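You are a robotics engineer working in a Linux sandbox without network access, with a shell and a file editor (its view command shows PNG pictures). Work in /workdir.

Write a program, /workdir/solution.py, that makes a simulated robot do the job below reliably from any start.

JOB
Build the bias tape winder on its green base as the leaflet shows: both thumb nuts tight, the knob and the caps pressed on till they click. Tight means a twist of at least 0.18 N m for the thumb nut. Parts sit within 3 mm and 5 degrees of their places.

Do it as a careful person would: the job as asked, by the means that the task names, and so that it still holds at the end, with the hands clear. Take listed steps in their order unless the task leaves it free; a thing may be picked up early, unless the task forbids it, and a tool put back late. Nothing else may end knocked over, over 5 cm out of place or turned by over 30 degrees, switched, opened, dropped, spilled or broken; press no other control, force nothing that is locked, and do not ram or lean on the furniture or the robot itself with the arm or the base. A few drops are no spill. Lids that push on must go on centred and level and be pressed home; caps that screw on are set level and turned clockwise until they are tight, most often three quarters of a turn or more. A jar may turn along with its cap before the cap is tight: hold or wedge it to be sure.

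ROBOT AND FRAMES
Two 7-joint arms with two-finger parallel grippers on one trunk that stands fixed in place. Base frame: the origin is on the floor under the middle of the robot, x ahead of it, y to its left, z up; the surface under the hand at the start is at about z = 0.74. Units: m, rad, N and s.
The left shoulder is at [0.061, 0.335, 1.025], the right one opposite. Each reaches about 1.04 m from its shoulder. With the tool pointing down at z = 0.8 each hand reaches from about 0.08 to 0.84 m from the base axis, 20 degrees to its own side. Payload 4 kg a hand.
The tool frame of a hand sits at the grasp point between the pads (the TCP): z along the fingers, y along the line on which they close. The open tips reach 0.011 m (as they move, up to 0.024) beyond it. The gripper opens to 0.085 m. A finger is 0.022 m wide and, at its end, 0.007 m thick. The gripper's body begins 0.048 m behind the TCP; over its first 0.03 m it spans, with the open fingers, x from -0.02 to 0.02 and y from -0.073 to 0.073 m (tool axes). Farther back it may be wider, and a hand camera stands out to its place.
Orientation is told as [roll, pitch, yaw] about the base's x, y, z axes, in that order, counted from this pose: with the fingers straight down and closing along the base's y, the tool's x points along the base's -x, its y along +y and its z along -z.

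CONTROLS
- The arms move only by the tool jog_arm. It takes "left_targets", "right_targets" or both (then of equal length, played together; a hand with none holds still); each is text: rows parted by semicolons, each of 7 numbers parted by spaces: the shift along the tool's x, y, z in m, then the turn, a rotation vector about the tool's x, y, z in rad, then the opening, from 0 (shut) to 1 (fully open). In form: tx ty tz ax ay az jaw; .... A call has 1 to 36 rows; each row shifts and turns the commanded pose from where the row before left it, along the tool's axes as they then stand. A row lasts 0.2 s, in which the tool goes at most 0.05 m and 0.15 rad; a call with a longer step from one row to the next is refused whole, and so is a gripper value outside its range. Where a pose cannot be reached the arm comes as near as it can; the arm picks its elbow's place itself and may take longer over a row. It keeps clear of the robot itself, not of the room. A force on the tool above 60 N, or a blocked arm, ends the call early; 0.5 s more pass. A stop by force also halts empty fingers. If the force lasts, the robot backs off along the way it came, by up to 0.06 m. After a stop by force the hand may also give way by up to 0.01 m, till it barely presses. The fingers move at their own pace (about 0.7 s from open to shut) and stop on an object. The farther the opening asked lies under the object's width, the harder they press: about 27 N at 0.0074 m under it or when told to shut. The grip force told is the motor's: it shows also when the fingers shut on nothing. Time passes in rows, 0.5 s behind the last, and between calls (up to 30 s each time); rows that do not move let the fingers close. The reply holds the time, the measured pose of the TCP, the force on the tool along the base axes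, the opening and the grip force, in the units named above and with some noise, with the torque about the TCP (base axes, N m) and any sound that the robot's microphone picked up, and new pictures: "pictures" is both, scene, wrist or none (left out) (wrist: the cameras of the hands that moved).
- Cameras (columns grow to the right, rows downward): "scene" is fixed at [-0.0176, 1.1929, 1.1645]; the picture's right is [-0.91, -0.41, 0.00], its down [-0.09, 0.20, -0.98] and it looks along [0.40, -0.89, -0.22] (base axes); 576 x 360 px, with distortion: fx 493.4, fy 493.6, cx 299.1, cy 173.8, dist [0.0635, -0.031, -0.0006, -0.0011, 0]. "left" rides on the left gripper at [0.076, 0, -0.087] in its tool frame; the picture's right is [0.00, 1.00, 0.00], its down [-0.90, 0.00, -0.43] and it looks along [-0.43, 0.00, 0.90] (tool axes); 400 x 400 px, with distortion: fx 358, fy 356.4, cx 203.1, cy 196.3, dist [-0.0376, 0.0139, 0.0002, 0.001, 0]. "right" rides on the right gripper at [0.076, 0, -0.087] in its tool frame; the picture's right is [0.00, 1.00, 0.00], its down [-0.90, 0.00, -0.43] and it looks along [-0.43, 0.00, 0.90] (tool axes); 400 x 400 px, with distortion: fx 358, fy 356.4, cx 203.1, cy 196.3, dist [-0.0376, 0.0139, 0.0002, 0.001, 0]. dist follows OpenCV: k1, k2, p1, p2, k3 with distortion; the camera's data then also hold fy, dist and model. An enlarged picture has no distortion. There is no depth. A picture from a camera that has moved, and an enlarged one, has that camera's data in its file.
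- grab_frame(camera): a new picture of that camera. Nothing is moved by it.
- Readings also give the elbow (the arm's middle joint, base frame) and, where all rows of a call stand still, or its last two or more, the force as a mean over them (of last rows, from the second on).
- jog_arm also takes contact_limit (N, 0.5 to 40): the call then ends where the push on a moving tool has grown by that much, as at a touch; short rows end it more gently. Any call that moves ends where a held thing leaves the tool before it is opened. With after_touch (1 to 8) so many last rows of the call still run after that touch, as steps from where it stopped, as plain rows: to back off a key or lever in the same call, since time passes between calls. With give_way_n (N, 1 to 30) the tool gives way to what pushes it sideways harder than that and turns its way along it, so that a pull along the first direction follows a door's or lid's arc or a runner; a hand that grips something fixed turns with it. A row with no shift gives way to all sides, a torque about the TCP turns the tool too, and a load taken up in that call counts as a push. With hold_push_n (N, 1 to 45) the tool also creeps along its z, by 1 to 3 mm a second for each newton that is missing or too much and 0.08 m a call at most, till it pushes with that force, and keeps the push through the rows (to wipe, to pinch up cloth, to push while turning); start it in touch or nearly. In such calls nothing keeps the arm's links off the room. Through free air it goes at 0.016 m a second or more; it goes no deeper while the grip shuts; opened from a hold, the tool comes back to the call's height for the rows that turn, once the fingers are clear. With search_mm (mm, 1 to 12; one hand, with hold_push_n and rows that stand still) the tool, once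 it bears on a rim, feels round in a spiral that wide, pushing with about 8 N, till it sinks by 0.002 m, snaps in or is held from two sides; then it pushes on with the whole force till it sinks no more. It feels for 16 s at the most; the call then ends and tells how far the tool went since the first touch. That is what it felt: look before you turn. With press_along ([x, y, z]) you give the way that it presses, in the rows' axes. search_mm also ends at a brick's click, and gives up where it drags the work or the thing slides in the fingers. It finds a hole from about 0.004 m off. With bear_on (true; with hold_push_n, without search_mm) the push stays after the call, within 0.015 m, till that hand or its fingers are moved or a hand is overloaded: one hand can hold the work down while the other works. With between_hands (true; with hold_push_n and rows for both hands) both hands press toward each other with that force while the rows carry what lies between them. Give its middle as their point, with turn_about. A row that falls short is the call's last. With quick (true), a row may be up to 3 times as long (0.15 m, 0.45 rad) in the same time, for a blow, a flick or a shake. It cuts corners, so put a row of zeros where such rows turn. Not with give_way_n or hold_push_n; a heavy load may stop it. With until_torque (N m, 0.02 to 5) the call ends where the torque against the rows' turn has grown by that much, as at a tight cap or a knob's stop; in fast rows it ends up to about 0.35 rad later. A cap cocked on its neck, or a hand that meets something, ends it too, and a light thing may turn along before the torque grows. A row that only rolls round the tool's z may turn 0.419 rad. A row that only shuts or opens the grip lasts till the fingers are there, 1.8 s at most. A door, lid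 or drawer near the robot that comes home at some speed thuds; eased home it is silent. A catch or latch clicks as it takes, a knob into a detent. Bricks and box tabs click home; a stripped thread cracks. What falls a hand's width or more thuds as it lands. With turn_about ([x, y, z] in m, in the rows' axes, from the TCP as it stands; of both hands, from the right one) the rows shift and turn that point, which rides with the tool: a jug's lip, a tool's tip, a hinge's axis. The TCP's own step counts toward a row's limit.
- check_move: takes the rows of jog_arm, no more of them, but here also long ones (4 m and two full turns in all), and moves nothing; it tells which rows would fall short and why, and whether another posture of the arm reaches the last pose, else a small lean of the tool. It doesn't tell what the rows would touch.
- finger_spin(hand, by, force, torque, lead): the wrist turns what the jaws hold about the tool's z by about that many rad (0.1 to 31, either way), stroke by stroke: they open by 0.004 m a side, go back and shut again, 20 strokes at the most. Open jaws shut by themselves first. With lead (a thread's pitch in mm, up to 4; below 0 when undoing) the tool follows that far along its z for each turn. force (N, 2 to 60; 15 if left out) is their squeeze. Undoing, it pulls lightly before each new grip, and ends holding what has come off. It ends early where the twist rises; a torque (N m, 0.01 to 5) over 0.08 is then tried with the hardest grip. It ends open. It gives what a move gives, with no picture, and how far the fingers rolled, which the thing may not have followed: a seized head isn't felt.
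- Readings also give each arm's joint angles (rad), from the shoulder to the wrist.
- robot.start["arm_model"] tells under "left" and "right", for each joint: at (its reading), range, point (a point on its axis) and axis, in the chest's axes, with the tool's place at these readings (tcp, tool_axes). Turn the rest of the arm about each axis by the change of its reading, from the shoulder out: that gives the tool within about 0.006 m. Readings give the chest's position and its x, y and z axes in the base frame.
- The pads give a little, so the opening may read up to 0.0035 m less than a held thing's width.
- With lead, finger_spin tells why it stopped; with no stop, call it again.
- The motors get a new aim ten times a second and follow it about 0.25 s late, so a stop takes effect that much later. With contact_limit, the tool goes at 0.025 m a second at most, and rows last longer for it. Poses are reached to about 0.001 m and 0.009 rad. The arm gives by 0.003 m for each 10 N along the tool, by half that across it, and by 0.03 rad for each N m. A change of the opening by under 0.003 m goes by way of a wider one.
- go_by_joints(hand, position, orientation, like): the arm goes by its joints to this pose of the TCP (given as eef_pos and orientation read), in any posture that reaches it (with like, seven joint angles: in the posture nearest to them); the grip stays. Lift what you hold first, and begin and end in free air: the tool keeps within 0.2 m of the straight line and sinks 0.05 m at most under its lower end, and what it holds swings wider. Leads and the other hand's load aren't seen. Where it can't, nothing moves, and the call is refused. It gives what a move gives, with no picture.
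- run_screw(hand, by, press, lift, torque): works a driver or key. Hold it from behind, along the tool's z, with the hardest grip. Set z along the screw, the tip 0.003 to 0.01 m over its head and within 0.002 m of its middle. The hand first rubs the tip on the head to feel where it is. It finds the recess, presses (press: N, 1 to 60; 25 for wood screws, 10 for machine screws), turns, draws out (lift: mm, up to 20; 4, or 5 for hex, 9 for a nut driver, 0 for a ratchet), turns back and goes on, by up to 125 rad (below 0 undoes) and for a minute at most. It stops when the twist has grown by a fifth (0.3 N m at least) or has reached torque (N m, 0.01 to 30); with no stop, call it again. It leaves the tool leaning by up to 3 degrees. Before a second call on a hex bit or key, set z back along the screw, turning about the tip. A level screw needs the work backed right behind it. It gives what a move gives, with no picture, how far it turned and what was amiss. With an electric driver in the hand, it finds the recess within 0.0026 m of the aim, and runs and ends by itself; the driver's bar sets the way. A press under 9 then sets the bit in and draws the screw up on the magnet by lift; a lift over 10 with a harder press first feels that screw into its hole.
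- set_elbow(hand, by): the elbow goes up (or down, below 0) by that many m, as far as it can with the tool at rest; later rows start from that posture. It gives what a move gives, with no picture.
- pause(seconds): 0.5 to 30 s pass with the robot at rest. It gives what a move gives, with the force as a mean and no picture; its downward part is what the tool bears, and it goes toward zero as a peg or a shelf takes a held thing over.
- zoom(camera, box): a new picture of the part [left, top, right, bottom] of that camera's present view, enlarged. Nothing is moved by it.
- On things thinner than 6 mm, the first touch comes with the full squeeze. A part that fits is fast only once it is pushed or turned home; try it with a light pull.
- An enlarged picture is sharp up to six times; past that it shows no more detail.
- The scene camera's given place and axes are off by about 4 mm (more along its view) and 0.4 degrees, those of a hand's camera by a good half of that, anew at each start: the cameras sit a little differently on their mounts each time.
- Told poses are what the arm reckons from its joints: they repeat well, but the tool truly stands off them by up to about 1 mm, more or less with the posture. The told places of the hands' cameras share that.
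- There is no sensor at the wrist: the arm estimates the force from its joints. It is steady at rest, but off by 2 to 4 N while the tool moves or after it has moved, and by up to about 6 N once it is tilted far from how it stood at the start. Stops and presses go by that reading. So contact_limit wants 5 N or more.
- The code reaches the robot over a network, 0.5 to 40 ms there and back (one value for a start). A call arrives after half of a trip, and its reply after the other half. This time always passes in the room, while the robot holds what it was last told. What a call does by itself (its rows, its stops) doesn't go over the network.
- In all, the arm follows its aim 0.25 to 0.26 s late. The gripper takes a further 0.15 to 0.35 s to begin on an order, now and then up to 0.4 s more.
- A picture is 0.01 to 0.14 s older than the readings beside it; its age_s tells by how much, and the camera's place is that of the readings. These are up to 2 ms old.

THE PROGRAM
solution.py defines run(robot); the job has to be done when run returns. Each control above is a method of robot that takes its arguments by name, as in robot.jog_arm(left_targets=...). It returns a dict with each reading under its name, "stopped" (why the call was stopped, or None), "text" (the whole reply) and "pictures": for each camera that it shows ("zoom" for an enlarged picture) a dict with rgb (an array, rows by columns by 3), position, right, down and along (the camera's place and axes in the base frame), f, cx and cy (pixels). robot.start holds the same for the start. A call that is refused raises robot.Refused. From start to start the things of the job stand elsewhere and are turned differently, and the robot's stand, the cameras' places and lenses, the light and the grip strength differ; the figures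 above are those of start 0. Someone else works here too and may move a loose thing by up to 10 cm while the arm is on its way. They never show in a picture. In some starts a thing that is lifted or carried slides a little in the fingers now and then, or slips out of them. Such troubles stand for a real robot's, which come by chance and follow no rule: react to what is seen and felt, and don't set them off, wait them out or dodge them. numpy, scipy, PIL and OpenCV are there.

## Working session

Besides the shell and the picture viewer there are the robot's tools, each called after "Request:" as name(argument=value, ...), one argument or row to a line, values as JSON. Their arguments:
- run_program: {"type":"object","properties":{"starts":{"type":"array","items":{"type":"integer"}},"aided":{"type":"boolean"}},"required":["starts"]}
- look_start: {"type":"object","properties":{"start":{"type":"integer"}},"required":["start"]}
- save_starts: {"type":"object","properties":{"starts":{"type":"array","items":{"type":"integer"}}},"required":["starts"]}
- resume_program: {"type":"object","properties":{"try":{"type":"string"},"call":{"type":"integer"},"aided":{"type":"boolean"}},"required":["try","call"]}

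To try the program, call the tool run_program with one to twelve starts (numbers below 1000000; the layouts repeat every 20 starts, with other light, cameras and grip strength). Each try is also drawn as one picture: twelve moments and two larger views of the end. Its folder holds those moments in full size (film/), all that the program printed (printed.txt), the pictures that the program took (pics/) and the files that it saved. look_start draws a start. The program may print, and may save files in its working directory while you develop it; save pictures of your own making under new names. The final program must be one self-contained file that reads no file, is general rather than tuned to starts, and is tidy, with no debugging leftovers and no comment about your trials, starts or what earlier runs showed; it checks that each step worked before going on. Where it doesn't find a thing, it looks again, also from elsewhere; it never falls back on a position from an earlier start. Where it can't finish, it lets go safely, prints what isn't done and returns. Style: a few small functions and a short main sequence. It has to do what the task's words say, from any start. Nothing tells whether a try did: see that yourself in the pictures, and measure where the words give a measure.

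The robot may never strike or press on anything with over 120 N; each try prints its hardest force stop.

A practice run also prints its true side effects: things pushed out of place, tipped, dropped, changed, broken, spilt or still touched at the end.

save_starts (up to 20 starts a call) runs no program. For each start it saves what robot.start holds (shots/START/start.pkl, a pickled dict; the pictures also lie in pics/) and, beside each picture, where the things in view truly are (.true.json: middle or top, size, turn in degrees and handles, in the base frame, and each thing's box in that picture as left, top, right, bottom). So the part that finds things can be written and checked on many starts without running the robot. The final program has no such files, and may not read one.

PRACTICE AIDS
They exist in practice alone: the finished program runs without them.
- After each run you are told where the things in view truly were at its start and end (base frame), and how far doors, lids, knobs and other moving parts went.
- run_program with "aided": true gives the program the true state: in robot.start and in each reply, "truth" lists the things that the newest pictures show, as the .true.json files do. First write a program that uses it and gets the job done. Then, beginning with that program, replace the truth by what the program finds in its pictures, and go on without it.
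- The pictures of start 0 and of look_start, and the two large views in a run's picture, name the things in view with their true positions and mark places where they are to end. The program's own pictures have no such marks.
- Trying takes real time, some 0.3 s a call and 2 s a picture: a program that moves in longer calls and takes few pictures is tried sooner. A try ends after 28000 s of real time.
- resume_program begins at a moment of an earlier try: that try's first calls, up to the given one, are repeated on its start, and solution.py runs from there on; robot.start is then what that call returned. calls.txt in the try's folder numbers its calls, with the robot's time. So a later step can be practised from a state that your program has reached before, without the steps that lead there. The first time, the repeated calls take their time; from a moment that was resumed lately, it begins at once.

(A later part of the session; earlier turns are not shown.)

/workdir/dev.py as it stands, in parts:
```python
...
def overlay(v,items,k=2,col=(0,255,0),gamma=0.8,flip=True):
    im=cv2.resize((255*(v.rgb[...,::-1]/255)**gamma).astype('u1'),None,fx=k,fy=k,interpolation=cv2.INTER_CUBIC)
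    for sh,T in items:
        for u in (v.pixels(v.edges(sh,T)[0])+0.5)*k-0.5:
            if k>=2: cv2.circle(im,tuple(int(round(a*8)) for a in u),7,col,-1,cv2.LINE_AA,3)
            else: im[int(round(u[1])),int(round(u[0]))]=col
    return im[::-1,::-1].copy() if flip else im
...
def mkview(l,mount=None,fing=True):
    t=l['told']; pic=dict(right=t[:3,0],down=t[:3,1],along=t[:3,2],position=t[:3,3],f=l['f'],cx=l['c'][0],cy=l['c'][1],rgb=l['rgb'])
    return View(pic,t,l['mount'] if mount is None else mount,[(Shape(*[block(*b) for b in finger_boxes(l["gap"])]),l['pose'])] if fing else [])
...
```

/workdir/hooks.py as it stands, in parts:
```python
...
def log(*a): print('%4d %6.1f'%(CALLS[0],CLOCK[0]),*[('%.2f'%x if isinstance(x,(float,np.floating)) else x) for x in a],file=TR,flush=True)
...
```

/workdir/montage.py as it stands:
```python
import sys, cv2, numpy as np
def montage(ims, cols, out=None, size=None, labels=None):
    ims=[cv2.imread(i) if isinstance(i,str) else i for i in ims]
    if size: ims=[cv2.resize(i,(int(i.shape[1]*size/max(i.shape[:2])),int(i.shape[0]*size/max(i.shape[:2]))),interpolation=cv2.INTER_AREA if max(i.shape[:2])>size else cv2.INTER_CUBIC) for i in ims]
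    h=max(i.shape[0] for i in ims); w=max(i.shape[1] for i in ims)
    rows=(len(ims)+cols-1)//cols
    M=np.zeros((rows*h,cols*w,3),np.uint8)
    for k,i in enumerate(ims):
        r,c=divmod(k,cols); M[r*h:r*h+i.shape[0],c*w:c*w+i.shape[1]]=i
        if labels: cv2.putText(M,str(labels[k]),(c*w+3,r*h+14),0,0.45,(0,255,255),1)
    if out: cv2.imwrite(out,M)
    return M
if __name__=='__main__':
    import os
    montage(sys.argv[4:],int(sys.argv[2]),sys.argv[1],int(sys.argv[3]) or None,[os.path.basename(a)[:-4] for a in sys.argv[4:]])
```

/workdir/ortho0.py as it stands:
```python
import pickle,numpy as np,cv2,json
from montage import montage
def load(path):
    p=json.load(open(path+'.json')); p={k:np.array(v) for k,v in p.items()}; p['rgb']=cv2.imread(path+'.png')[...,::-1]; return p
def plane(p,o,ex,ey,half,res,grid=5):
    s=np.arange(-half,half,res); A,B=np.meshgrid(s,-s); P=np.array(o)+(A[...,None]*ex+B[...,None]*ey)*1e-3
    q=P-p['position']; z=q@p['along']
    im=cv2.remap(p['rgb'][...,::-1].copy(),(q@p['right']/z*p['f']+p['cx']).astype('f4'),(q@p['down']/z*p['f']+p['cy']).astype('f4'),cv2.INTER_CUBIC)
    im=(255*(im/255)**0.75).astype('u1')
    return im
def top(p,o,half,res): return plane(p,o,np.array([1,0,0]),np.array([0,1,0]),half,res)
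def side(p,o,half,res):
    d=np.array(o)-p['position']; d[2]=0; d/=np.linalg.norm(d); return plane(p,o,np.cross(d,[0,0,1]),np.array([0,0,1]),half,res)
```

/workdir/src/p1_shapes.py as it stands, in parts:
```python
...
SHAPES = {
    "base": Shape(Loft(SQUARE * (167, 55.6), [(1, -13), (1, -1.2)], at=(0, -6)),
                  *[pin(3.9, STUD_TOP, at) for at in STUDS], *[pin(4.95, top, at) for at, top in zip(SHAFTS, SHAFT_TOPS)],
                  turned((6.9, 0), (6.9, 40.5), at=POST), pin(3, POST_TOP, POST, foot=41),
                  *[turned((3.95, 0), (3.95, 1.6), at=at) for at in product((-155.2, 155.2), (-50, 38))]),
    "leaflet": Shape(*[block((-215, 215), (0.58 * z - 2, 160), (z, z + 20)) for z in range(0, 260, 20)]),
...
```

Request:
run_program(
  starts=[0,1,2,4,5,6,7,8,9,10,11,12],
  aided=true,
)

```text
start 0: the program ran to its end; ended at 1649 s after 673 calls; force stops 0; side effects: none; picture: runs/020_start0/film.png
truly, at the start (base frame, m): thrust collar middle [0.398, 0.368, 0.745], turned -70.0 degrees; thrust collar middle [0.737, 0.205, 0.745], turned -124.0 degrees; thrust collar middle [0.36, 0.06, 0.745], turned -48.0 degrees; large gear middle [0.463, 0.217, 0.762], turned 104.0 degrees; idler gear middle [0.637, 0.156, 0.751], turned 45.0 degrees; small gear middle [0.337, 0.358, 0.762], turned -146.0 degrees; bridge pillar middle [0.343, 0.264, 0.756], turned 44.0 degrees; bridge pillar middle [0.549, 0.171, 0.756], turned -128.0 degrees; bridge plate middle [0.613, -0.08, 0.744], turned 61.0 degrees; crank arm middle [0.353, -0.031, 0.756], turned 52.0 degrees; lower reel flange middle [0.663, -0.414, 0.748], turned -167.0 degrees; reel core middle [0.611, -0.294, 0.752], turned -103.0 degrees; upper reel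 flange middle [0.463, -0.312, 0.748], turned 12.0 degrees; guide roller middle [0.379, -0.307, 0.756], turned 17.0 degrees; thumb nut middle [0.322, 0.131, 0.748], turned -155.0 degrees; thumb nut middle [0.336, -0.149, 0.748], turned 147.0 degrees
truly, at the end (base frame, m): thrust collar middle [0.467, -0.043, 0.759], turned -119.0 degrees; thrust collar middle [0.467, -0.095, 0.759], turned 180.0 degrees; thrust collar middle [0.467, 0.033, 0.759], turned -63.0 degrees; large gear middle [0.467, 0.033, 0.787], turned 92.0 degrees; idler gear middle [0.467, -0.043, 0.775], turned 24.0 degrees; small gear middle [0.467, -0.095, 0.786], turned 94.0 degrees; bridge pillar middle [0.467, -0.177, 0.77], turned -16.0 degrees; bridge pillar middle [0.467, 0.108, 0.77], turned -134.0 degrees; bridge plate middle [0.467, -0.034, 0.791], turned -90.0 degrees; crank arm middle [0.468, 0.014, 0.813], turned -88.0 degrees; lower reel flange middle [0.467, -0.095, 0.805], turned -86.0 degrees; reel core middle [0.467, -0.094, 0.813], turned -79.0 degrees; upper reel flange middle [0.467, -0.095, 0.834], turned 37.0 degrees; guide roller middle [0.423, -0.142, 0.81], turned 45.0 degrees; thumb nut middle [0.467, 0.108, 0.803], turned 166.0 degrees; crank knob middle [0.469, -0.012, 0.827], turned -173.0 degrees
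the winder is built

start 1: the program ran to its end; ended at 1313 s after 504 calls; force stops 0; side effects: none; picture: runs/020_start1/film.png
truly, at the start (base frame, m): thrust collar middle [0.571, 0.299, 0.745], turned 136.0 degrees; thrust collar middle [0.532, 0.356, 0.745], turned -104.0 degrees; thrust collar middle [0.511, 0.309, 0.745], turned -58.0 degrees; large gear middle [0.414, 0.181, 0.762], turned 73.0 degrees; idler gear middle [0.564, 0.182, 0.751], turned -3.0 degrees; small gear middle [0.311, 0.221, 0.762], turned 8.0 degrees; bridge pillar middle [0.398, 0.31, 0.756], turned -42.0 degrees; bridge pillar middle [0.647, 0.132, 0.756], turned 133.0 degrees; bridge plate middle [0.605, -0.059, 0.744], turned -90.0 degrees; crank arm middle [0.347, -0.076, 0.756], turned 157.0 degrees; lower reel flange middle [0.375, -0.28, 0.748], turned 24.0 degrees; reel core middle [0.535, -0.349, 0.752], turned -11.0 degrees; upper reel flange middle [0.643, -0.42, 0.748], turned 153.0 degrees; guide roller middle [0.584, -0.325, 0.756], turned -178.0 degrees; thumb nut middle [0.325, 0.03, 0.748], turned -131.0 degrees; thumb nut middle [0.543, 0.101, 0.748], turned -77.0 degrees
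truly, at the end (base frame, m): thrust collar middle [0.467, 0.033, 0.759], turned 89.0 degrees; thrust collar middle [0.467, -0.095, 0.759], turned -157.0 degrees; thrust collar middle [0.467, -0.043, 0.759], turned -87.0 degrees; large gear middle [0.467, 0.033, 0.786], turned 89.0 degrees; idler gear middle [0.467, -0.043, 0.775], turned -22.0 degrees; small gear middle [0.416, 0.206, 0.756], turned 49.0 degrees; bridge pillar middle [0.398, 0.31, 0.756], turned -42.0 degrees; bridge pillar middle [0.647, 0.132, 0.756], turned 133.0 degrees; bridge plate middle [0.605, -0.059, 0.744], turned -90.0 degrees; crank arm middle [0.347, -0.076, 0.756], turned 157.0 degrees; lower reel flange middle [0.375, -0.28, 0.748], turned 24.0 degrees; reel core middle [0.535, -0.349, 0.752], turned -11.0 degrees; upper reel flange middle [0.643, -0.42, 0.748], turned 153.0 degrees; guide roller middle [0.584, -0.325, 0.756], turned -178.0 degrees; thumb nut middle [0.325, 0.03, 0.748], turned -131.0 degrees; thumb nut middle [0.543, 0.101, 0.748], turned -77.0 degrees
giving up: the small gear could not be mounted

start 2: the program ran to its end; ended at 1892 s after 775 calls; force stops 0; side effects: none; picture: runs/020_start2/film.png
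truly, at the start (base frame, m): thrust collar middle [0.4, 0.09, 0.745], turned 52.0 degrees; thrust collar middle [0.478, 0.33, 0.745], turned -95.0 degrees; thrust collar middle [0.406, 0.453, 0.745], turned -145.0 degrees; large gear middle [0.613, 0.286, 0.762], turned -160.0 degrees; idler gear middle [0.827, 0.445, 0.751], turned 113.0 degrees; small gear middle [0.449, 0.396, 0.762], turned 11.0 degrees; bridge pillar middle [0.598, 0.43, 0.756], turned 59.0 degrees; bridge pillar middle [0.581, 0.366, 0.756], turned 87.0 degrees; bridge plate middle [0.709, 0.121, 0.744], turned -91.0 degrees; crank arm middle [0.403, 0.249, 0.756], turned 1.0 degrees; lower reel flange middle [0.401, -0.273, 0.748], turned -121.0 degrees; reel core middle [0.539, -0.326, 0.752], turned -95.0 degrees; upper reel flange middle [0.727, -0.193, 0.748], turned -1.0 degrees; guide roller middle [0.632, -0.3, 0.756], turned 52.0 degrees; thumb nut middle [0.447, -0.037, 0.748], turned 83.0 degrees; thumb nut middle [0.521, -0.18, 0.748], turned -165.0 degrees
truly, at the end (base frame, m): thrust collar middle [0.567, 0.133, 0.759], turned 70.0 degrees; thrust collar middle [0.567, 0.057, 0.759], turned -98.0 degrees; thrust collar middle [0.567, 0.005, 0.759], turned 174.0 degrees; large gear middle [0.567, 0.133, 0.786], turned -180.0 degrees; idler gear middle [0.567, 0.057, 0.775], turned 40.0 degrees; small gear middle [0.567, 0.005, 0.786], turned 2.0 degrees; bridge pillar middle [0.567, 0.208, 0.77], turned -80.0 degrees; bridge pillar middle [0.567, -0.077, 0.77], turned 45.0 degrees; bridge plate middle [0.567, 0.066, 0.791], turned -90.0 degrees; crank arm middle [0.567, 0.114, 0.813], turned -90.0 degrees; lower reel flange middle [0.567, 0.005, 0.805], turned -88.0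 degrees; reel core middle [0.539, -0.326, 0.752], turned -95.0 degrees; upper reel flange middle [0.727, -0.193, 0.748], turned -1.0 degrees; guide roller middle [0.523, -0.042, 0.81], turned 166.0 degrees; thumb nut middle [0.567, 0.208, 0.803], turned 140.0 degrees; thumb nut middle [0.567, -0.077, 0.803], turned -170.0 degrees
giving up: a knob is not to be found

start 4: the program ran to its end; ended at 1213 s after 503 calls; force stops 0; side effects: tw nut0 on the floor; picture: runs/020_start4/film.png
truly, at the start (base frame, m): thrust collar middle [0.464, 0.483, 0.745], turned -110.0 degrees; thrust collar middle [0.36, 0.491, 0.745], turned 32.0 degrees; thrust collar middle [0.516, 0.463, 0.745], turned 30.0 degrees; large gear middle [0.493, 0.33, 0.762], turned 88.0 degrees; idler gear middle [0.668, 0.215, 0.751], turned 89.0 degrees; small gear middle [0.407, 0.203, 0.762], turned -109.0 degrees; bridge pillar middle [0.404, 0.274, 0.756], turned 179.0 degrees; bridge pillar middle [0.687, 0.344, 0.756], turned 73.0 degrees; bridge plate middle [0.716, -0.203, 0.744], turned 89.0 degrees; crank arm middle [0.412, 0.027, 0.756], turned 104.0 degrees; lower reel flange middle [0.46, -0.215, 0.748], turned -91.0 degrees; reel core middle [0.653, 0.036, 0.752], turned -167.0 degrees; upper reel flange middle [0.622, -0.235, 0.748], turned -83.0 degrees; guide roller middle [0.466, -0.123, 0.756], turned 30.0 degrees; thumb nut middle [0.364, 0.135, 0.748], turned 26.0 degrees; thumb nut middle [0.359, -0.068, 0.748], turned -35.0 degrees
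truly, at the end (base frame, m): thrust collar middle [0.517, 0.057, 0.759], turned -154.0 degrees; thrust collar middle [0.517, 0.133, 0.759], turned -27.0 degrees; large gear middle [0.517, 0.133, 0.786], turned 90.0 degrees; idler gear middle [0.517, 0.057, 0.775], turned 74.0 degrees; small gear middle [0.517, 0.005, 0.786], turned -90.0 degrees; bridge pillar middle [0.517, -0.077, 0.77], turned 144.0 degrees; bridge pillar middle [0.517, 0.208, 0.77], turned 57.0 degrees; bridge plate middle [0.517, 0.065, 0.791], turned -90.0 degrees; crank arm middle [0.412, 0.027, 0.756], turned 104.0 degrees; lower reel flange middle [0.46, -0.215, 0.748], turned -91.0 degrees; reel core middle [0.653, 0.036, 0.752], turned -167.0 degrees; guide roller middle [0.466, -0.123, 0.756], turned 30.0 degrees; thumb nut middle [-0.184, 0.694, 0.014], turned 175.0 degrees; thumb nut middle [0.517, 0.208, 0.803], turned -27.0 degrees; crank knob middle [0.381, -0.212, 0.759], turned -125.0 degrees; axle cap middle [0.424, -0.079, 0.748], turned -150.0 degrees
giving up: a thumb nut is not to be found

start 5: the program ran to its end; ended at 1770 s after 718 calls; force stops 0; side effects: none; picture: runs/020_start5/film.png
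truly, at the start (base frame, m): thrust collar middle [0.26, 0.012, 0.745], turned 104.0 degrees; thrust collar middle [0.231, 0.128, 0.745], turned 88.0 degrees; thrust collar middle [0.276, -0.064, 0.745], turned 85.0 degrees; large gear middle [0.367, 0.143, 0.762], turned -105.0 degrees; idler gear middle [0.51, 0.155, 0.751], turned -138.0 degrees; small gear middle [0.626, 0.22, 0.762], turned 161.0 degrees; bridge pillar middle [0.286, 0.104, 0.756], turned 86.0 degrees; bridge pillar middle [0.398, 0.303, 0.756], turned -156.0 degrees; bridge plate middle [0.608, -0.035, 0.744], turned -89.0 degrees; crank arm middle [0.259, -0.144, 0.756], turned -80.0 degrees; lower reel flange middle [0.476, -0.493, 0.748], turned 150.0 degrees; reel core middle [0.465, -0.327, 0.752], turned 162.0 degrees; upper reel flange middle [0.338, -0.336, 0.748], turned 180.0 degrees; guide roller middle [0.31, -0.192, 0.756], turned 25.0 degrees; thumb nut middle [0.332, -0.054, 0.748], turned -98.0 degrees; thumb nut middle [0.518, -0.062, 0.748], turned 151.0 degrees
truly, at the end (base frame, m): thrust collar middle [0.417, -0.145, 0.759], turned 112.0 degrees; large gear middle [0.417, -0.017, 0.786], turned -90.0 degrees; idler gear middle [0.417, -0.093, 0.775], turned -170.0 degrees; small gear middle [0.417, -0.145, 0.786], turned 88.0 degrees; bridge pillar middle [0.417, 0.058, 0.77], turned 76.0 degrees; bridge pillar middle [0.417, -0.227, 0.77], turned 133.0 degrees; bridge plate middle [0.417, -0.084, 0.791], turned -90.0 degrees; crank arm middle [0.417, -0.036, 0.813], turned -90.0 degrees; lower reel flange middle [0.417, -0.144, 0.805], turned 178.0 degrees; reel core middle [0.418, -0.144, 0.813], turned -156.0 degrees; upper reel flange middle [0.338, -0.336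, 0.748], turned 180.0 degrees; guide roller middle [0.373, -0.192, 0.81], turned 73.0 degrees; thumb nut middle [0.417, 0.058, 0.803], turned -151.0 degrees; thumb nut middle [0.417, -0.227, 0.803], turned 173.0 degrees; crank knob middle [0.416, -0.062, 0.827], turned 147.0 degrees; axle cap middle [0.536, -0.189, 0.748], turned -120.0 degrees
giving up: a reel core is not to be found

start 6: the program ran to its end; ended at 1305 s after 560 calls; force stops 0; side effects: none; picture: runs/020_start6/film.png
truly, at the start (base frame, m): thrust collar middle [0.493, 0.452, 0.745], turned -18.0 degrees; thrust collar middle [0.436, 0.365, 0.745], turned 143.0 degrees; thrust collar middle [0.374, 0.137, 0.745], turned -171.0 degrees; large gear middle [0.42, 0.22, 0.762], turned 101.0 degrees; idler gear middle [0.647, 0.264, 0.751], turned -102.0 degrees; small gear middle [0.572, 0.37, 0.762], turned -37.0 degrees; bridge pillar middle [0.754, 0.29, 0.756], turned 111.0 degrees; bridge pillar middle [0.512, 0.238, 0.756], turned 52.0 degrees; bridge plate middle [0.648, -0.019, 0.744], turned -87.0 degrees; crank arm middle [0.341, -0.081, 0.756], turned 138.0 degrees; lower reel flange middle [0.476, -0.243, 0.748], turned -92.0 degrees; reel core middle [0.497, -0.341, 0.752], turned 24.0 degrees; upper reel flange middle [0.678, -0.333, 0.748], turned 37.0 degrees; guide roller middle [0.569, -0.203, 0.756], turned 41.0 degrees; thumb nut middle [0.368, 0.423, 0.748], turned -6.0 degrees; thumb nut middle [0.393, 0.083, 0.748], turned -79.0 degrees
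truly, at the end (base frame, m): thrust collar middle [0.517, 0.007, 0.759], turned -45.0 degrees; thrust collar middle [0.517, -0.045, 0.759], turned 94.0 degrees; thrust collar middle [0.517, 0.083, 0.759], turned 177.0 degrees; large gear middle [0.517, 0.083, 0.786], turned 93.0 degrees; idler gear middle [0.517, 0.007, 0.775], turned -140.0 degrees; small gear middle [0.517, -0.045, 0.786], turned -91.0 degrees; bridge pillar middle [0.517, -0.127, 0.77], turned 11.0 degrees; bridge pillar middle [0.517, 0.158, 0.77], turned 44.0 degrees; bridge plate middle [0.6, 0.012, 0.744], turned -91.0 degrees; crank arm middle [0.341, -0.081, 0.756], turned 138.0 degrees; lower reel flange middle [0.476, -0.243, 0.748], turned -92.0 degrees; reel core middle [0.497, -0.341, 0.752], turned 24.0 degrees; upper reel flange middle [0.678, -0.333, 0.748], turned 37.0 degrees; guide roller middle [0.569, -0.203, 0.756], turned 41.0 degrees; thumb nut middle [0.368, 0.423, 0.748], turned -6.0 degrees; thumb nut middle [0.393, 0.083, 0.748], turned -79.0 degrees
giving up: the bridge plate could not be mounted

start 7: the program ran to its end; ended at 2444 s after 996 calls; force stops 0; side effects: none; picture: runs/020_start7/film.png
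truly, at the start (base frame, m): thrust collar middle [0.395, 0.438, 0.745], turned 162.0 degrees; thrust collar middle [0.314, 0.5, 0.745], turned -164.0 degrees; thrust collar middle [0.341, 0.291, 0.745], turned 29.0 degrees; large gear middle [0.441, 0.329, 0.762], turned 99.0 degrees; idler gear middle [0.649, 0.424, 0.751], turned -106.0 degrees; small gear middle [0.542, 0.382, 0.762], turned -180.0 degrees; bridge pillar middle [0.574, 0.291, 0.756], turned -149.0 degrees; bridge pillar middle [0.563, 0.106, 0.756], turned 168.0 degrees; bridge plate middle [0.662, 0.061, 0.744], turned 83.0 degrees; crank arm middle [0.355, 0.035, 0.756], turned -3.0 degrees; lower reel flange middle [0.377, -0.26, 0.748], turned -25.0 degrees; reel core middle [0.501, -0.155, 0.752], turned 103.0 degrees; upper reel flange middle [0.626, -0.175, 0.748], turned -159.0 degrees; guide roller middle [0.522, -0.312, 0.756], turned -35.0 degrees; thumb nut middle [0.351, 0.356, 0.748], turned 145.0 degrees; thumb nut middle [0.56, -0.007, 0.748], turned 76.0 degrees
truly, at the end (base frame, m): thrust collar middle [0.467, 0.183, 0.759], turned 108.0 degrees; thrust collar middle [0.467, 0.055, 0.759], turned 178.0 degrees; thrust collar middle [0.467, 0.107, 0.759], turned 58.0 degrees; large gear middle [0.467, 0.183, 0.787], turned 91.0 degrees; idler gear middle [0.467, 0.107, 0.775], turned -140.0 degrees; small gear middle [0.467, 0.055, 0.786], turned 179.0 degrees; bridge pillar middle [0.467, 0.258, 0.77], turned -168.0 degrees; bridge pillar middle [0.467, -0.027, 0.77], turned 155.0 degrees; bridge plate middle [0.467, 0.115, 0.791], turned -90.0 degrees; crank arm middle [0.468, 0.164, 0.813], turned -89.0 degrees; lower reel flange middle [0.468, 0.055, 0.805],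 turned -1.0 degrees; reel core middle [0.468, 0.056, 0.813], turned -97.0 degrees; upper reel flange middle [0.467, 0.055, 0.834], turned -129.0 degrees; guide roller middle [0.423, 0.008, 0.81], turned -63.0 degrees; thumb nut middle [0.467, -0.027, 0.803], turned 68.0 degrees; thumb nut middle [0.467, 0.258, 0.803], turned 66.0 degrees
the winder is built

start 8: the program ran to its end; ended at 2251 s after 923 calls; force stops 0; side effects: none; picture: runs/020_start8/film.png
truly, at the start (base frame, m): thrust collar middle [0.74, 0.428, 0.745], turned 149.0 degrees; thrust collar middle [0.489, 0.366, 0.745], turned 44.0 degrees; thrust collar middle [0.728, 0.089, 0.745], turned -4.0 degrees; large gear middle [0.483, 0.282, 0.762], turned 85.0 degrees; idler gear middle [0.833, 0.305, 0.751], turned 47.0 degrees; small gear middle [0.579, 0.31, 0.762], turned -53.0 degrees; bridge pillar middle [0.537, 0.443, 0.756], turned 178.0 degrees; bridge pillar middle [0.679, 0.267, 0.756], turned -50.0 degrees; bridge plate middle [0.667, 0.002, 0.744], turned -94.0 degrees; crank arm middle [0.432, -0.051, 0.756], turned -149.0 degrees; lower reel flange middle [0.493, -0.362, 0.748], turned 13.0 degrees; reel core middle [0.815, -0.355, 0.752], turned -63.0 degrees; upper reel flange middle [0.76, -0.164, 0.748], turned 92.0 degrees; guide roller middle [0.69, -0.251, 0.756], turned 39.0 degrees; thumb nut middle [0.648, 0.388, 0.748], turned 160.0 degrees; thumb nut middle [0.432, 0.12, 0.748], turned 63.0 degrees
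truly, at the end (base frame, m): thrust collar middle [0.567, 0.083, 0.759], turned 14.0 degrees; thrust collar middle [0.567, -0.045, 0.759], turned -29.0 degrees; large gear middle [0.567, 0.083, 0.787], turned 90.0 degrees; idler gear middle [0.567, 0.007, 0.775], turned -8.0 degrees; small gear middle [0.567, -0.045, 0.786], turned -90.0 degrees; bridge pillar middle [0.567, -0.127, 0.77], turned 14.0 degrees; bridge pillar middle [0.567, 0.158, 0.77], turned 69.0 degrees; bridge plate middle [0.567, 0.016, 0.791], turned -90.0 degrees; crank arm middle [0.567, 0.064, 0.813], turned -90.0 degrees; lower reel flange middle [0.567, -0.045, 0.805], turned 90.0 degrees; reel core middle [0.568, -0.044, 0.813], turned 7.0 degrees; upper reel flange middle [0.567, -0.045, 0.834], turned 104.0 degrees; guide roller middle [0.523, -0.092, 0.81], turned -149.0 degrees; thumb nut middle [0.567, 0.158, 0.803], turned 178.0 degrees; thumb nut middle [0.567, -0.127, 0.803], turned -20.0 degrees; crank knob middle [0.567, 0.038, 0.827], turned -174.0 degrees
the winder is built

start 9: the program ran to its end; ended at 2819 s after 1169 calls; force stops 0; side effects: none; picture: runs/020_start9/film.png
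truly, at the start (base frame, m): thrust collar middle [0.713, 0.406, 0.745], turned 82.0 degrees; thrust collar middle [0.561, 0.369, 0.745], turned 136.0 degrees; thrust collar middle [0.467, 0.39, 0.745], turned 155.0 degrees; large gear middle [0.441, 0.278, 0.762], turned -77.0 degrees; idler gear middle [0.58, 0.275, 0.751], turned 54.0 degrees; small gear middle [0.395, 0.402, 0.762], turned 138.0 degrees; bridge pillar middle [0.312, 0.101, 0.756], turned 3.0 degrees; bridge pillar middle [0.467, 0.438, 0.756], turned 16.0 degrees; bridge plate middle [0.653, 0.013, 0.744], turned -99.0 degrees; crank arm middle [0.371, 0.011, 0.756], turned 115.0 degrees; lower reel flange middle [0.488, -0.227, 0.748], turned -102.0 degrees; reel core middle [0.468, -0.347, 0.752], turned -14.0 degrees; upper reel flange middle [0.672, -0.361, 0.748], turned 33.0 degrees; guide roller middle [0.702, -0.247, 0.756], turned -63.0 degrees; thumb nut middle [0.337, 0.291, 0.748], turned -28.0 degrees; thumb nut middle [0.359, 0.124, 0.748], turned -92.0 degrees
truly, at the end (base frame, m): thrust collar middle [0.467, 0.007, 0.759], turned 37.0 degrees; thrust collar middle [0.467, 0.083, 0.759], turned 105.0 degrees; thrust collar middle [0.467, -0.045, 0.759], turned 130.0 degrees; large gear middle [0.467, 0.083, 0.787], turned -90.0 degrees; idler gear middle [0.467, 0.007, 0.775], turned 25.0 degrees; small gear middle [0.467, -0.045, 0.786], turned 93.0 degrees; bridge pillar middle [0.467, -0.127, 0.77], turned 15.0 degrees; bridge pillar middle [0.467, 0.158, 0.77], turned 77.0 degrees; bridge plate middle [0.467, 0.015, 0.791], turned -90.0 degrees; crank arm middle [0.467, 0.064, 0.813], turned -90.0 degrees; lower reel flange middle [0.467, -0.045, 0.805], turned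 -86.0 degrees; reel core middle [0.467, -0.045, 0.813], turned 17.0 degrees; upper reel flange middle [0.467, -0.045, 0.834], turned 76.0 degrees; guide roller middle [0.423, -0.093, 0.81], turned -35.0 degrees; thumb nut middle [0.467, -0.127, 0.803], turned 171.0 degrees; thumb nut middle [0.467, 0.158, 0.803], turned -111.0 degrees
giving up: a cap is not to be found

start 10: the program ran to its end; ended at 1936 s after 807 calls; force stops 0; side effects: none; picture: runs/020_start10/film.png
truly, at the start (base frame, m): thrust collar middle [0.346, 0.29, 0.745], turned 179.0 degrees; thrust collar middle [0.616, -0.119, 0.745], turned 60.0 degrees; thrust collar middle [0.385, 0.282, 0.745], turned 60.0 degrees; large gear middle [0.553, 0.163, 0.762], turned 141.0 degrees; idler gear middle [0.685, 0.168, 0.751], turned -55.0 degrees; small gear middle [0.442, 0.289, 0.762], turned -95.0 degrees; bridge pillar middle [0.346, 0.095, 0.756], turned -25.0 degrees; bridge pillar middle [0.506, 0.26, 0.756], turned -48.0 degrees; bridge plate middle [0.686, -0.077, 0.744], turned -90.0 degrees; crank arm middle [0.41, -0.084, 0.756], turned -11.0 degrees; lower reel flange middle [0.43, -0.383, 0.748], turned 86.0 degrees; reel core middle [0.41, -0.513, 0.752], turned 71.0 degrees; upper reel flange middle [0.573, -0.388, 0.748], turned -122.0 degrees; guide roller middle [0.557, -0.282, 0.756], turned 159.0 degrees; thumb nut middle [0.425, -0.142, 0.748], turned -2.0 degrees; thumb nut middle [0.406, 0.102, 0.748], turned -67.0 degrees
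truly, at the end (base frame, m): thrust collar middle [0.517, -0.145, 0.759], turned 136.0 degrees; thrust collar middle [0.517, -0.094, 0.759], turned 30.0 degrees; large gear middle [0.517, -0.017, 0.787], turned 91.0 degrees; idler gear middle [0.517, -0.093, 0.775], turned -89.0 degrees; small gear middle [0.517, -0.145, 0.786], turned 180.0 degrees; bridge pillar middle [0.517, -0.227, 0.77], turned -64.0 degrees; bridge pillar middle [0.517, 0.058, 0.77], turned -71.0 degrees; bridge plate middle [0.517, -0.084, 0.791], turned -90.0 degrees; crank arm middle [0.518, -0.036, 0.813], turned -89.0 degrees; lower reel flange middle [0.517, -0.145, 0.805], turned 90.0 degrees; reel core middle [0.518, -0.145, 0.813], turned 120.0 degrees; upper reel flange middle [0.517, -0.145, 0.834], turned -91.0 degrees; guide roller middle [0.473, -0.192, 0.81], turned -87.0 degrees; thumb nut middle [0.517, 0.058, 0.803], turned -98.0 degrees; crank knob middle [0.518, -0.062, 0.827], turned 0.0 degrees; axle cap middle [0.517, -0.145, 0.851], turned 148.0 degrees
the winder is built

start 11: the program ran to its end; ended at 2488 s after 982 calls; force stops 0; side effects: none; picture: runs/020_start11/film.png
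truly, at the start (base frame, m): thrust collar middle [0.4, 0.266, 0.745], turned -16.0 degrees; thrust collar middle [0.45, 0.477, 0.745], turned 161.0 degrees; thrust collar middle [0.655, 0.413, 0.745], turned -169.0 degrees; large gear middle [0.424, 0.365, 0.762], turned 159.0 degrees; idler gear middle [0.757, 0.376, 0.751], turned 92.0 degrees; small gear middle [0.61, 0.215, 0.762], turned 74.0 degrees; bridge pillar middle [0.337, 0.221, 0.756], turned 128.0 degrees; bridge pillar middle [0.642, 0.303, 0.756], turned -9.0 degrees; bridge plate middle [0.706, 0.077, 0.744], turned 102.0 degrees; crank arm middle [0.421, 0.125, 0.756], turned 87.0 degrees; lower reel flange middle [0.463, -0.155, 0.748], turned 42.0 degrees; reel core middle [0.46, -0.277, 0.752], turned 105.0 degrees; upper reel flange middle [0.617, -0.266, 0.748], turned 70.0 degrees; guide roller middle [0.683, -0.154, 0.756], turned -155.0 degrees; thumb nut middle [0.617, 0.116, 0.748], turned 176.0 degrees; thumb nut middle [0.592, -0.009, 0.748], turned -177.0 degrees
truly, at the end (base frame, m): thrust collar middle [0.517, 0.005, 0.759], turned -40.0 degrees; thrust collar middle [0.517, 0.057, 0.759], turned 117.0 degrees; thrust collar middle [0.517, 0.133, 0.759], turned 165.0 degrees; large gear middle [0.517, 0.133, 0.786], turned 90.0 degrees; idler gear middle [0.517, 0.057, 0.775], turned 41.0 degrees; small gear middle [0.517, 0.005, 0.786], turned 90.0 degrees; bridge pillar middle [0.517, -0.077, 0.77], turned 90.0 degrees; bridge pillar middle [0.517, 0.208, 0.77], turned -17.0 degrees; bridge plate middle [0.517, 0.066, 0.791], turned -90.0 degrees; crank arm middle [0.518, 0.114, 0.813], turned -90.0 degrees; lower reel flange middle [0.518, 0.005, 0.805], turned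 0.0 degrees; reel core middle [0.518, 0.005, 0.813], turned 104.0 degrees; upper reel flange middle [0.517, 0.005, 0.834], turned 101.0 degrees; guide roller middle [0.473, -0.042, 0.81], turned -124.0 degrees; thumb nut middle [0.517, 0.208, 0.803], turned 149.0 degrees; thumb nut middle [0.517, -0.077, 0.803], turned 157.0 degrees
giving up: the cap could not be mounted

start 12: the program ran to its end; ended at 2092 s after 870 calls; force stops 0; side effects: none; picture: runs/020_start12/film.png
truly, at the start (base frame, m): thrust collar middle [0.586, 0.396, 0.745], turned 1.0 degrees; thrust collar middle [0.679, 0.35, 0.745], turned 98.0 degrees; thrust collar middle [0.4, 0.275, 0.745], turned -142.0 degrees; large gear middle [0.596, 0.299, 0.762], turned -93.0 degrees; idler gear middle [0.399, 0.145, 0.751], turned 31.0 degrees; small gear middle [0.689, 0.432, 0.762], turned -2.0 degrees; bridge pillar middle [0.706, 0.225, 0.756], turned -31.0 degrees; bridge pillar middle [0.704, 0.097, 0.756], turned 165.0 degrees; bridge plate middle [0.652, 0.06, 0.744], turned -90.0 degrees; crank arm middle [0.588, 0.097, 0.756], turned 112.0 degrees; lower reel flange middle [0.553, -0.195, 0.748], turned 177.0 degrees; reel core middle [0.554, -0.348, 0.752], turned 143.0 degrees; upper reel flange middle [0.702, -0.2, 0.748], turned 27.0 degrees; guide roller middle [0.712, -0.006, 0.756], turned -145.0 degrees; thumb nut middle [0.393, 0.022, 0.748], turned -128.0 degrees; thumb nut middle [0.396, 0.327, 0.748], turned -52.0 degrees
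truly, at the end (base frame, m): thrust collar middle [0.517, 0.133, 0.759], turned -13.0 degrees; thrust collar middle [0.517, 0.057, 0.759], turned 76.0 degrees; thrust collar middle [0.517, 0.005, 0.759], turned -161.0 degrees; large gear middle [0.517, 0.133, 0.787], turned -90.0 degrees; idler gear middle [0.517, 0.056, 0.775], turned 9.0 degrees; small gear middle [0.517, 0.005, 0.786], turned -90.0 degrees; bridge pillar middle [0.517, 0.208, 0.77], turned -33.0 degrees; bridge pillar middle [0.517, -0.077, 0.77], turned -3.0 degrees; bridge plate middle [0.517, 0.065, 0.791], turned -90.0 degrees; crank arm middle [0.517, 0.114, 0.813], turned -90.0 degrees; lower reel flange middle [0.517, 0.005, 0.805], turned 180.0 degrees; reel core middle [0.517, 0.005, 0.813], turned -176.0 degrees; upper reel flange middle [0.517, 0.005, 0.834], turned 56.0 degrees; guide roller middle [0.473, -0.042, 0.81], turned -114.0 degrees; thumb nut middle [0.517, 0.208, 0.803], turned -148.0 degrees; thumb nut middle [0.517, -0.077, 0.803], turned -118.0 degrees
the winder is built
```

```bash
cd /workdir; for s in 0 1 2 4 5 6 7 8 9 10 11 12; do echo "s$s test $(grep -c TESTDROP runs/020_start$s/trace.txt) real $(grep -c 'slipped out' runs/020_start$s/trace.txt) detours $(grep -c DETOUR runs/020_start$s/trace.txt) drags $(grep -c DRAG runs/020_start$s/trace.txt)"; done
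cat > last.sh <<'EOF'
# last seat's story
f=runs/$1/trace.txt; n=$(grep -n "=====" $f | tail -1 | cut -d: -f1); tail -n +$n $f | grep -E "=====|!!|locate|DETOUR|DRAG|plan|REFUSED" | grep -v "not done\|TD; " | sed 's/  */ /g' | cut -c1-${3:-190} | head -${2:-30}
EOF
sh last.sh 020_start1 45
```

```text
s0 test 4 real 1 detours 1 drags 0
s1 test 1 real 0 detours 11 drags 0
s2 test 6 real 0 detours 4 drags 0
s4 test 0 real 2 detours 0 drags 0
s5 test 4 real 0 detours 2 drags 0
s6 test 3 real 0 detours 0 drags 1
s7 test 8 real 3 detours 7 drags 0
s8 test 10 real 0 detours 5 drags 0
s9 test 8 real 0 detours 11 drags 1
s10 test 7 real 2 detours 3 drags 0
s11 test 4 real 1 detours 13 drags 0
s12 test 10 real 0 detours 1 drags 0
 154 339.1 ===== 5 small gear real 629
 158 345.4 plan right 0.77 leans [0. 0.] drop 0 at [311.1 220.5 740. 0. -0. 7.8] to [60.1 0. 10. 0. 0. 84.9]
 167 369.6 !! TESTDROP 5 23 z 0.86
 183 396.7 locate 39 small gear from [411. 91. 777.] at [433. 91. 803.] tilt 109 agr [0.42 0.06 0.07] err [ 95.3 -115. 48.2] tilt 110
 198 453.1 locate 43 small gear from [339. 205. 755.] at [339. 205. 756.] tilt 110 agr [0.62 0.69 0.79] err [ 0.5 -0.5 1.3] tilt 110
 202 481.2 DETOUR left 2.01 leans [0.44 0.44] drop 0 at [ 351.6 188.9 764. 110. -0. -141.8] to [-235. -100. 8.7 110. 0. -45. ]
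 208 496.6 !! the fingers missed the small gear; looking for it
 222 517.1 locate 48 small gear from [339. 206. 756.] at [341. 204. 756.] tilt 110 agr [0.66 0.7 0.77] err [ 0.5 -0.3 1.1] tilt 110
 226 547.4 DETOUR right 2.22 leans [0.08 0.08] drop 0 at [ 353.5 187. 763.8 110. 0. -142.1] to [-235. -100. 8.7 110. 0. -45. ]
 252 603.8 locate 53 small gear from [353. 215. 755.] at [352. 214. 756.] tilt 110 agr [0.59 0.67 0.77] err [ 0.4 -0.6 0.9] tilt 110
 256 629.6 DETOUR left 2.01 leans [0.44 0.44] drop 0 at [ 367.3 199.5 763.6 110. -0. -134.9] to [-235. -100. 8.7 110. 0. -45. ]
 262 645.7 !! the fingers missed the small gear; looking for it
 276 666.2 locate 58 small gear from [352. 215. 756.] at [353. 213. 755.] tilt 110 agr [0.39 0.68 0.81] err [ 0.4 -0.9 0.4] tilt 110
 280 692.9 DETOUR right 2.22 leans [0.08 0.08] drop 0 at [ 368.4 198.2 763.1 110. -0. -134.9] to [-235. -100. 8.7 110. 0. -45. ]
 306 748.9 locate 63 small gear from [353. 215. 755.] at [353. 214. 756.] tilt 110 agr [0.37 0.65 0.81] err [-0.1 -0.3 0.8] tilt 110
 310 779.2 DETOUR left 3.01 leans [0.44 0.44] drop 0 at [ 367.7 198.6 763.5 110. -0. -135.6] to [-235. -100. 8.7 110. 0. -45. ]
 316 795.6 !! the fingers missed the small gear; looking for it
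 331 821.7 locate 68 small gear from [353. 214. 756.] at [354. 212. 756.] tilt 110 agr [0.68 0.7 0.81] err [0.4 0.2 1.2] tilt 110
 335 846.8 DETOUR right 2.33 leans [0.8 0.8] drop 0 at [ 369.2 197.1 763.9 110. 0. -135.7] to [-235. -100. 8.7 110. 0. -45. ]
 344 871.9 !! the fingers missed the small gear; looking for it
 361 904.1 locate 73 small gear from [355. 213. 756.] at [357. 210. 756.] tilt 106 agr [0.67 0.66 0.71] err [ 0.4 -0.6 0.5] tilt 106
 365 931.5 DETOUR right 3.24 leans [0.15 0.34] drop 0 at [ 372.2 194.6 762.6 106.5 -14. -141.1] to [-235. -45. 8.7 110. 0. -45. ]
 391 989.2 locate 78 small gear from [408. 215. 755.] at [409. 215. 756.] tilt 110 agr [0.63 0.71 0.78] err [ 0.8 -0.4 1. ] tilt 110
 395 1017.0 DETOUR left 2.02 leans [0.3 0.3] drop 0 at [ 423.7 199.6 763.7 110. 0. -135.2] to [-235. -45. 8.7 110. 0. -45. ]
 401 1032.9 !! the fingers missed the small gear; looking for it
 415 1053.1 locate 83 small gear from [409. 215. 756.] at [409. 214. 755.] tilt 110 agr [0.61 0.71 0.78] err [ 0.6 -0.2 0.3] tilt 110
 419 1079.7 DETOUR right 2.22 leans [0.28 0.28] drop 0 at [ 423. 198.4 763. 110. -0. -136.8] to [-235. -45. 8.7 110. 0. -45. ]
 445 1136.9 locate 88 small gear from [408. 215. 755.] at [408. 214. 756.] tilt 107 agr [0.62 0.66 0.74] err [ 0.6 -0.5 0.5] tilt 106
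 449 1164.2 DETOUR right 2.44 leans [0.74 0.71] drop 0 at [ 422.9 198.3 762.9 107.2 14.7 -130.5] to [-235. -100. 8.7 110. 0. -45. ]
 458 1190.4 !! the fingers missed the small gear; looking for it
 475 1221.6 locate 93 small gear from [408. 214. 756.] at [414. 208. 756.] tilt 106 agr [0.6 0.68 0.73] err [0.5 0.5 0.3] tilt 106
 479 1248.1 DETOUR left 2.33 leans [0.55 0.53] drop 0 at [ 429.7 193.1 762.6 106.8 14.4 -131.2] to [-250. -38.9 8.7 110. 0. 0. ]
 485 1264.3 !! the fingers missed the small gear; looking for it
 499 1284.8 locate 98 small gear from [414. 208. 756.] at [417. 205. 757.] tilt 107 agr [0.36 0.66 0.72] err [ 0.6 -0.7 0.6] tilt 106
 499 1284.8 !! giving up: the small gear could not be mounted
```

```bash
cd /workdir && awk '$1>=202 && $1<=210 || $1>=226 && $1<=240' runs/020_start1/trace.txt | cut -c1-220; sed -n '205,210p;230,238p' runs/020_start1/calls.txt | cut -c1-260; cat > show.py <<'EOF'
# show.py RUN idx... : pictures with fitted overlay
from dev import *
run=sys.argv[1]; L=pickle.load(open(f'runs/{run}/log.pkl','rb')); ims=[]
for i in map(int,sys.argv[2:]):
    l=L[i]; v=mkview(l); im=overlay(v,[(SHAPES[n],P) for n,g,P in l['fits'][-1:]],k=1,flip=False); im=cv2.resize(im,(500,500))
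    cv2.putText(im,f"{i} {l['tag']}",(5,18),0,0.55,(255,255,255),1); ims.append(im)
while len(ims)%3 and len(ims)>3: ims.append(ims[0]*0)
cv2.imwrite('v/show.png',np.vstack([np.hstack(ims[i:i+3]) for i in range(0,len(ims),3)]))
EOF
python show.py 020_start1 47 52 53
```

```text
 202  481.2   fit 46 inspect l agr 0.69 d [ 0.  -0.1 -0.   0.   0.  -0. ] err [0.7 0.5 0.7] tilt 0
 202  481.2   DETOUR left 2.01 leans [0.44 0.44] drop 0 at [ 351.6  188.9  764.   110.    -0.  -141.8] to [-235.  -100.     8.7  110.     0.   -45. ]
 206  491.6   fit 47 inspect l agr 0.68 d [ 0.4  0.2 -0.2  0.   0.   0.1] err [-0.1 -0.2  1.6] tilt 110
 208  496.6 !! the fingers missed the small gear; looking for it
 226  547.4   fit 51 inspect l agr 0.71 d [ 0.4 -0.1 -0.  -0.   0.  -0. ] err [ 0.6 -0.   0.7] tilt 0
 226  547.4   DETOUR right 2.22 leans [0.08 0.08] drop 0 at [ 353.5  187.   763.8  110.     0.  -142.1] to [-235.  -100.     8.7  110.     0.   -45. ]
 232  566.2   fit 52 inspect r agr 0.49 d [-0.3  0.4 -0.   0.   0.  -0.1] err [-0.4  1.1  1.1] tilt 110
 236  575.6   sunk short 0.52 F [0.4, 0.8, 0.9] gap 23.90 24.60
205 491.6 s jog_arm
206 491.6 s zoom
207 495.3 s jog_arm
208 496.6 s jog_arm
209 497.9 s jog_arm
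210 499.5 s jog_arm
230 564.5 s jog_arm
231 566.2 s jog_arm
232 566.2 s zoom
233 569.8 s jog_arm
234 571.5 s jog_arm
235 573.5 s jog_arm
236 575.6 s jog_arm
237 576.9 s jog_arm
238 578.4 s jog_arm
```

View /workdir/v/show.png

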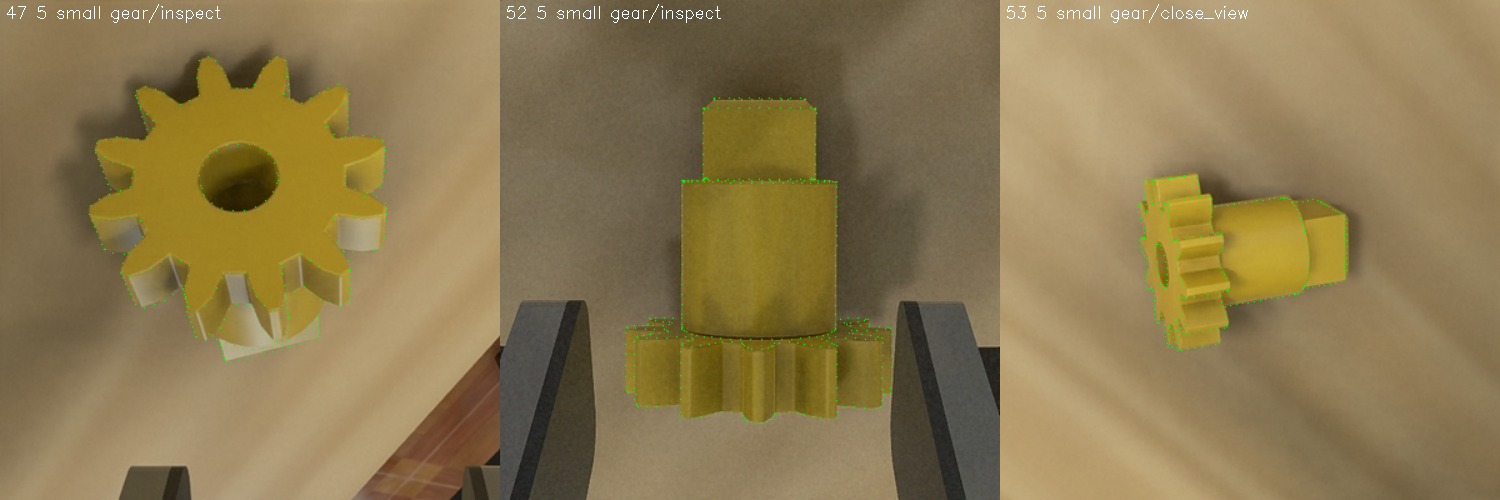

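```bash
cd /workdir && for s in 2 4 5; do echo "--- $s"; sh last.sh 020_start$s 14 170; done
```

```text
--- 2
 565 1398.9 ===== 14 knob real 2555
 571 1412.3 plan right 0.46 leans [0. 0.] drop 0 at [ 635.2 -130.4 740. -0. 0. -0.1] to [-23.4 0.3 56.5 0. 0. 90.8]
 580 1432.6 !! TESTDROP 8 18 z 0.89
 596 1459.4 locate 112 knob from [600. 16. 772.] at [562. 2. 792.] tilt 10 agr [0.58 0.47 0. ]
 613 1507.0 locate 116 knob from [718. -28. 751.] at [717. -29. 752.] tilt 87 agr [0.33 0.46 0.48]
 619 1533.0 DETOUR right 4.50 leans [0.32 1.2 ] drop 0 at [ 734.4 -32.4 751.3 87. 0. -100.6] to [100. 115. -14. 0. 0. -90.]
 625 1553.6 !! the knob is not where it was; looking for it
 639 1578.6 locate 121 knob from [717. -29. 752.] at [717. -29. 752.] tilt 87 agr [0.29 0.39 0.38]
 654 1617.1 locate 125 knob from [ 533. -128. 751.] at [548. -92. 731.] tilt 137 agr [0.08 0.55 0. ]
 666 1652.2 locate 128 knob from [709. -26. 758.] at [717. -29. 752.] tilt 87 agr [0.38 0.46 0.39]
 685 1703.9 locate 132 knob from [709. -28. 757.] at [717. -29. 752.] tilt 87 agr [0.38 0.48 0.33]
 738 1820.6 locate 144 knob from [581. 204. 751.] at [569. 205. 796.] tilt 105 agr [0.36 0.16 0.33]
 771 1885.0 !! giving up: a knob is not to be found
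--- 4
 255 604.1 ===== 10 thumb nut real 1000
 255 604.1 plan left 1.02 leans [0. 0.] drop 0 at [363.5 134.7 740. 0. 0. 3.3] to [142.2 0. 41. 0. 0. 90. ]
 262 621.9 !! a part has slipped out of the left hand; looking for it
 278 646.7 locate 53 thumb nut from [473. -4. 762.] at [516. 2. 788.] tilt 16 agr [0.84 0.55 0.83] err [ -1.2 -205.7 -14.9] tilt 0
 304 706.5 locate 60 thumb nut from [550. 201. 754.] at [526. 204. 786.] tilt 54 agr [0.44 0.24 0.54] err [ 9.4 -4.4 -16.9] tilt 0
 332 776.3 locate 67 thumb nut from [551. 102. 754.] at [526. 118. 736.] tilt 109 agr [0. 0. 0.] err [ 9.1 -90. -66.8] tilt 0
 344 816.1 locate 70 thumb nut from [518. 84. 754.] at [491. 74. 736.] tilt 0 agr [0. 0. 0.] err [ -26. -134. -66.9] tilt 0
 359 853.3 locate 74 thumb nut from [521. 166. 754.] at [500. 158. 724.] tilt 0 agr [0. 0. 0.] err [-17.4 -50.5 -78.7] tilt 0
 381 902.4 locate 79 thumb nut from [504. 184. 754.] at [507. 188. 785.] tilt 98 agr [0.43 0.27 0.43] err [-10.3 -20.3 -18.4] tilt 0
 397 946.5 locate 83 thumb nut from [339. 491. 748.] at [342. 513. 750.] tilt 89 agr [0.14 0.34 0.34] err [-174.7 304.8 -52.7] tilt 0
 414 990.2 locate 87 thumb nut from [ 558. -390. 754.] at [ 568. -422. 728.] tilt 95 agr [0.56 0.05 0.13] err [ 50.8 -630.3 -74.7] tilt 0
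 429 1027.5 locate 91 thumb nut from [ 404. -391. 754.] at [ 397. -402. 784.] tilt 102 agr [0.39 0.13 0.07] err [-120.2 -610.5 -19.1] tilt 0
 441 1059.9 locate 94 thumb nut from [ 709. -392. 754.] at [ 700. -410. 793.] tilt 90 agr [0.07 0.4 0.11] err [ 183. -617.6 -10. ] tilt 0
 458 1097.8 locate 98 thumb nut from [488. 489. 748.] at [479. 513. 750.] tilt 89 agr [0.15 0.45 0.35] err [-37.9 305.4 -52.7] tilt 0
--- 5
 542 1351.9 ===== 15 reel core real 2425
 542 1351.9 plan right 0.30 leans [0. 0.] drop 0 at [ 465.5 -327.2 740. -0. 0. -2.7] to [ 60.1 0. 46.5 0. 0. 120. ]
 549 1366.7 !! TESTDROP 12 16 z 0.90
 562 1386.1 locate 109 reel core from [ 417. -145. 767.] at [ 392. -152. 775.] tilt 0 agr [0.79 0. 0.11] err [-26. -8.2 -37.6] tilt 0
 580 1434.1 locate 114 reel core from [ 272. -363. 760.] at [ 289. -339. 722.] tilt 69 agr [0.28 0.21 0.22] err [-128.6 -194.9 -91.1] tilt 0
 595 1471.1 locate 118 reel core from [ 491. -251. 760.] at [ 481. -229. 739.] tilt 94 agr [0.23 0.12 0.52] err [ 62.5 -85.5 -73.7] tilt 0
 625 1534.5 locate 127 reel core from [ 422. -264. 760.] at [ 421. -228. 777.] tilt 19 agr [0.34 0.34 0.31] err [ 3.2 -83.9 -35.7] tilt 0
 637 1573.7 locate 130 reel core from [ 441. -110. 760.] at [ 429. -114. 777.] tilt 90 agr [0. 0.2 0.69] err [ 10.8 29.6 -35.9] tilt 0
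 649 1612.8 locate 133 reel core from [ 402. -199. 760.] at [ 411. -205. 780.] tilt 90 agr [0.62 0.07 0.32] err [ -7.1 -61.1 -33.1] tilt 0
 664 1655.4 locate 137 reel core from [ 719. -432. 760.] at [ 719. -411. 755.] tilt 82 agr [0.04 0.01 0.54] err [ 301.2 -267.3 -57.6] tilt 0
 699 1725.3 locate 145 reel core from [456. -12. 760.] at [454. -24. 745.] tilt 90 agr [0.68 0.37 0.07] err [ 36.3 119.7 -67.5] tilt 0
 714 1763.0 !! giving up: a reel core is not to be found
```

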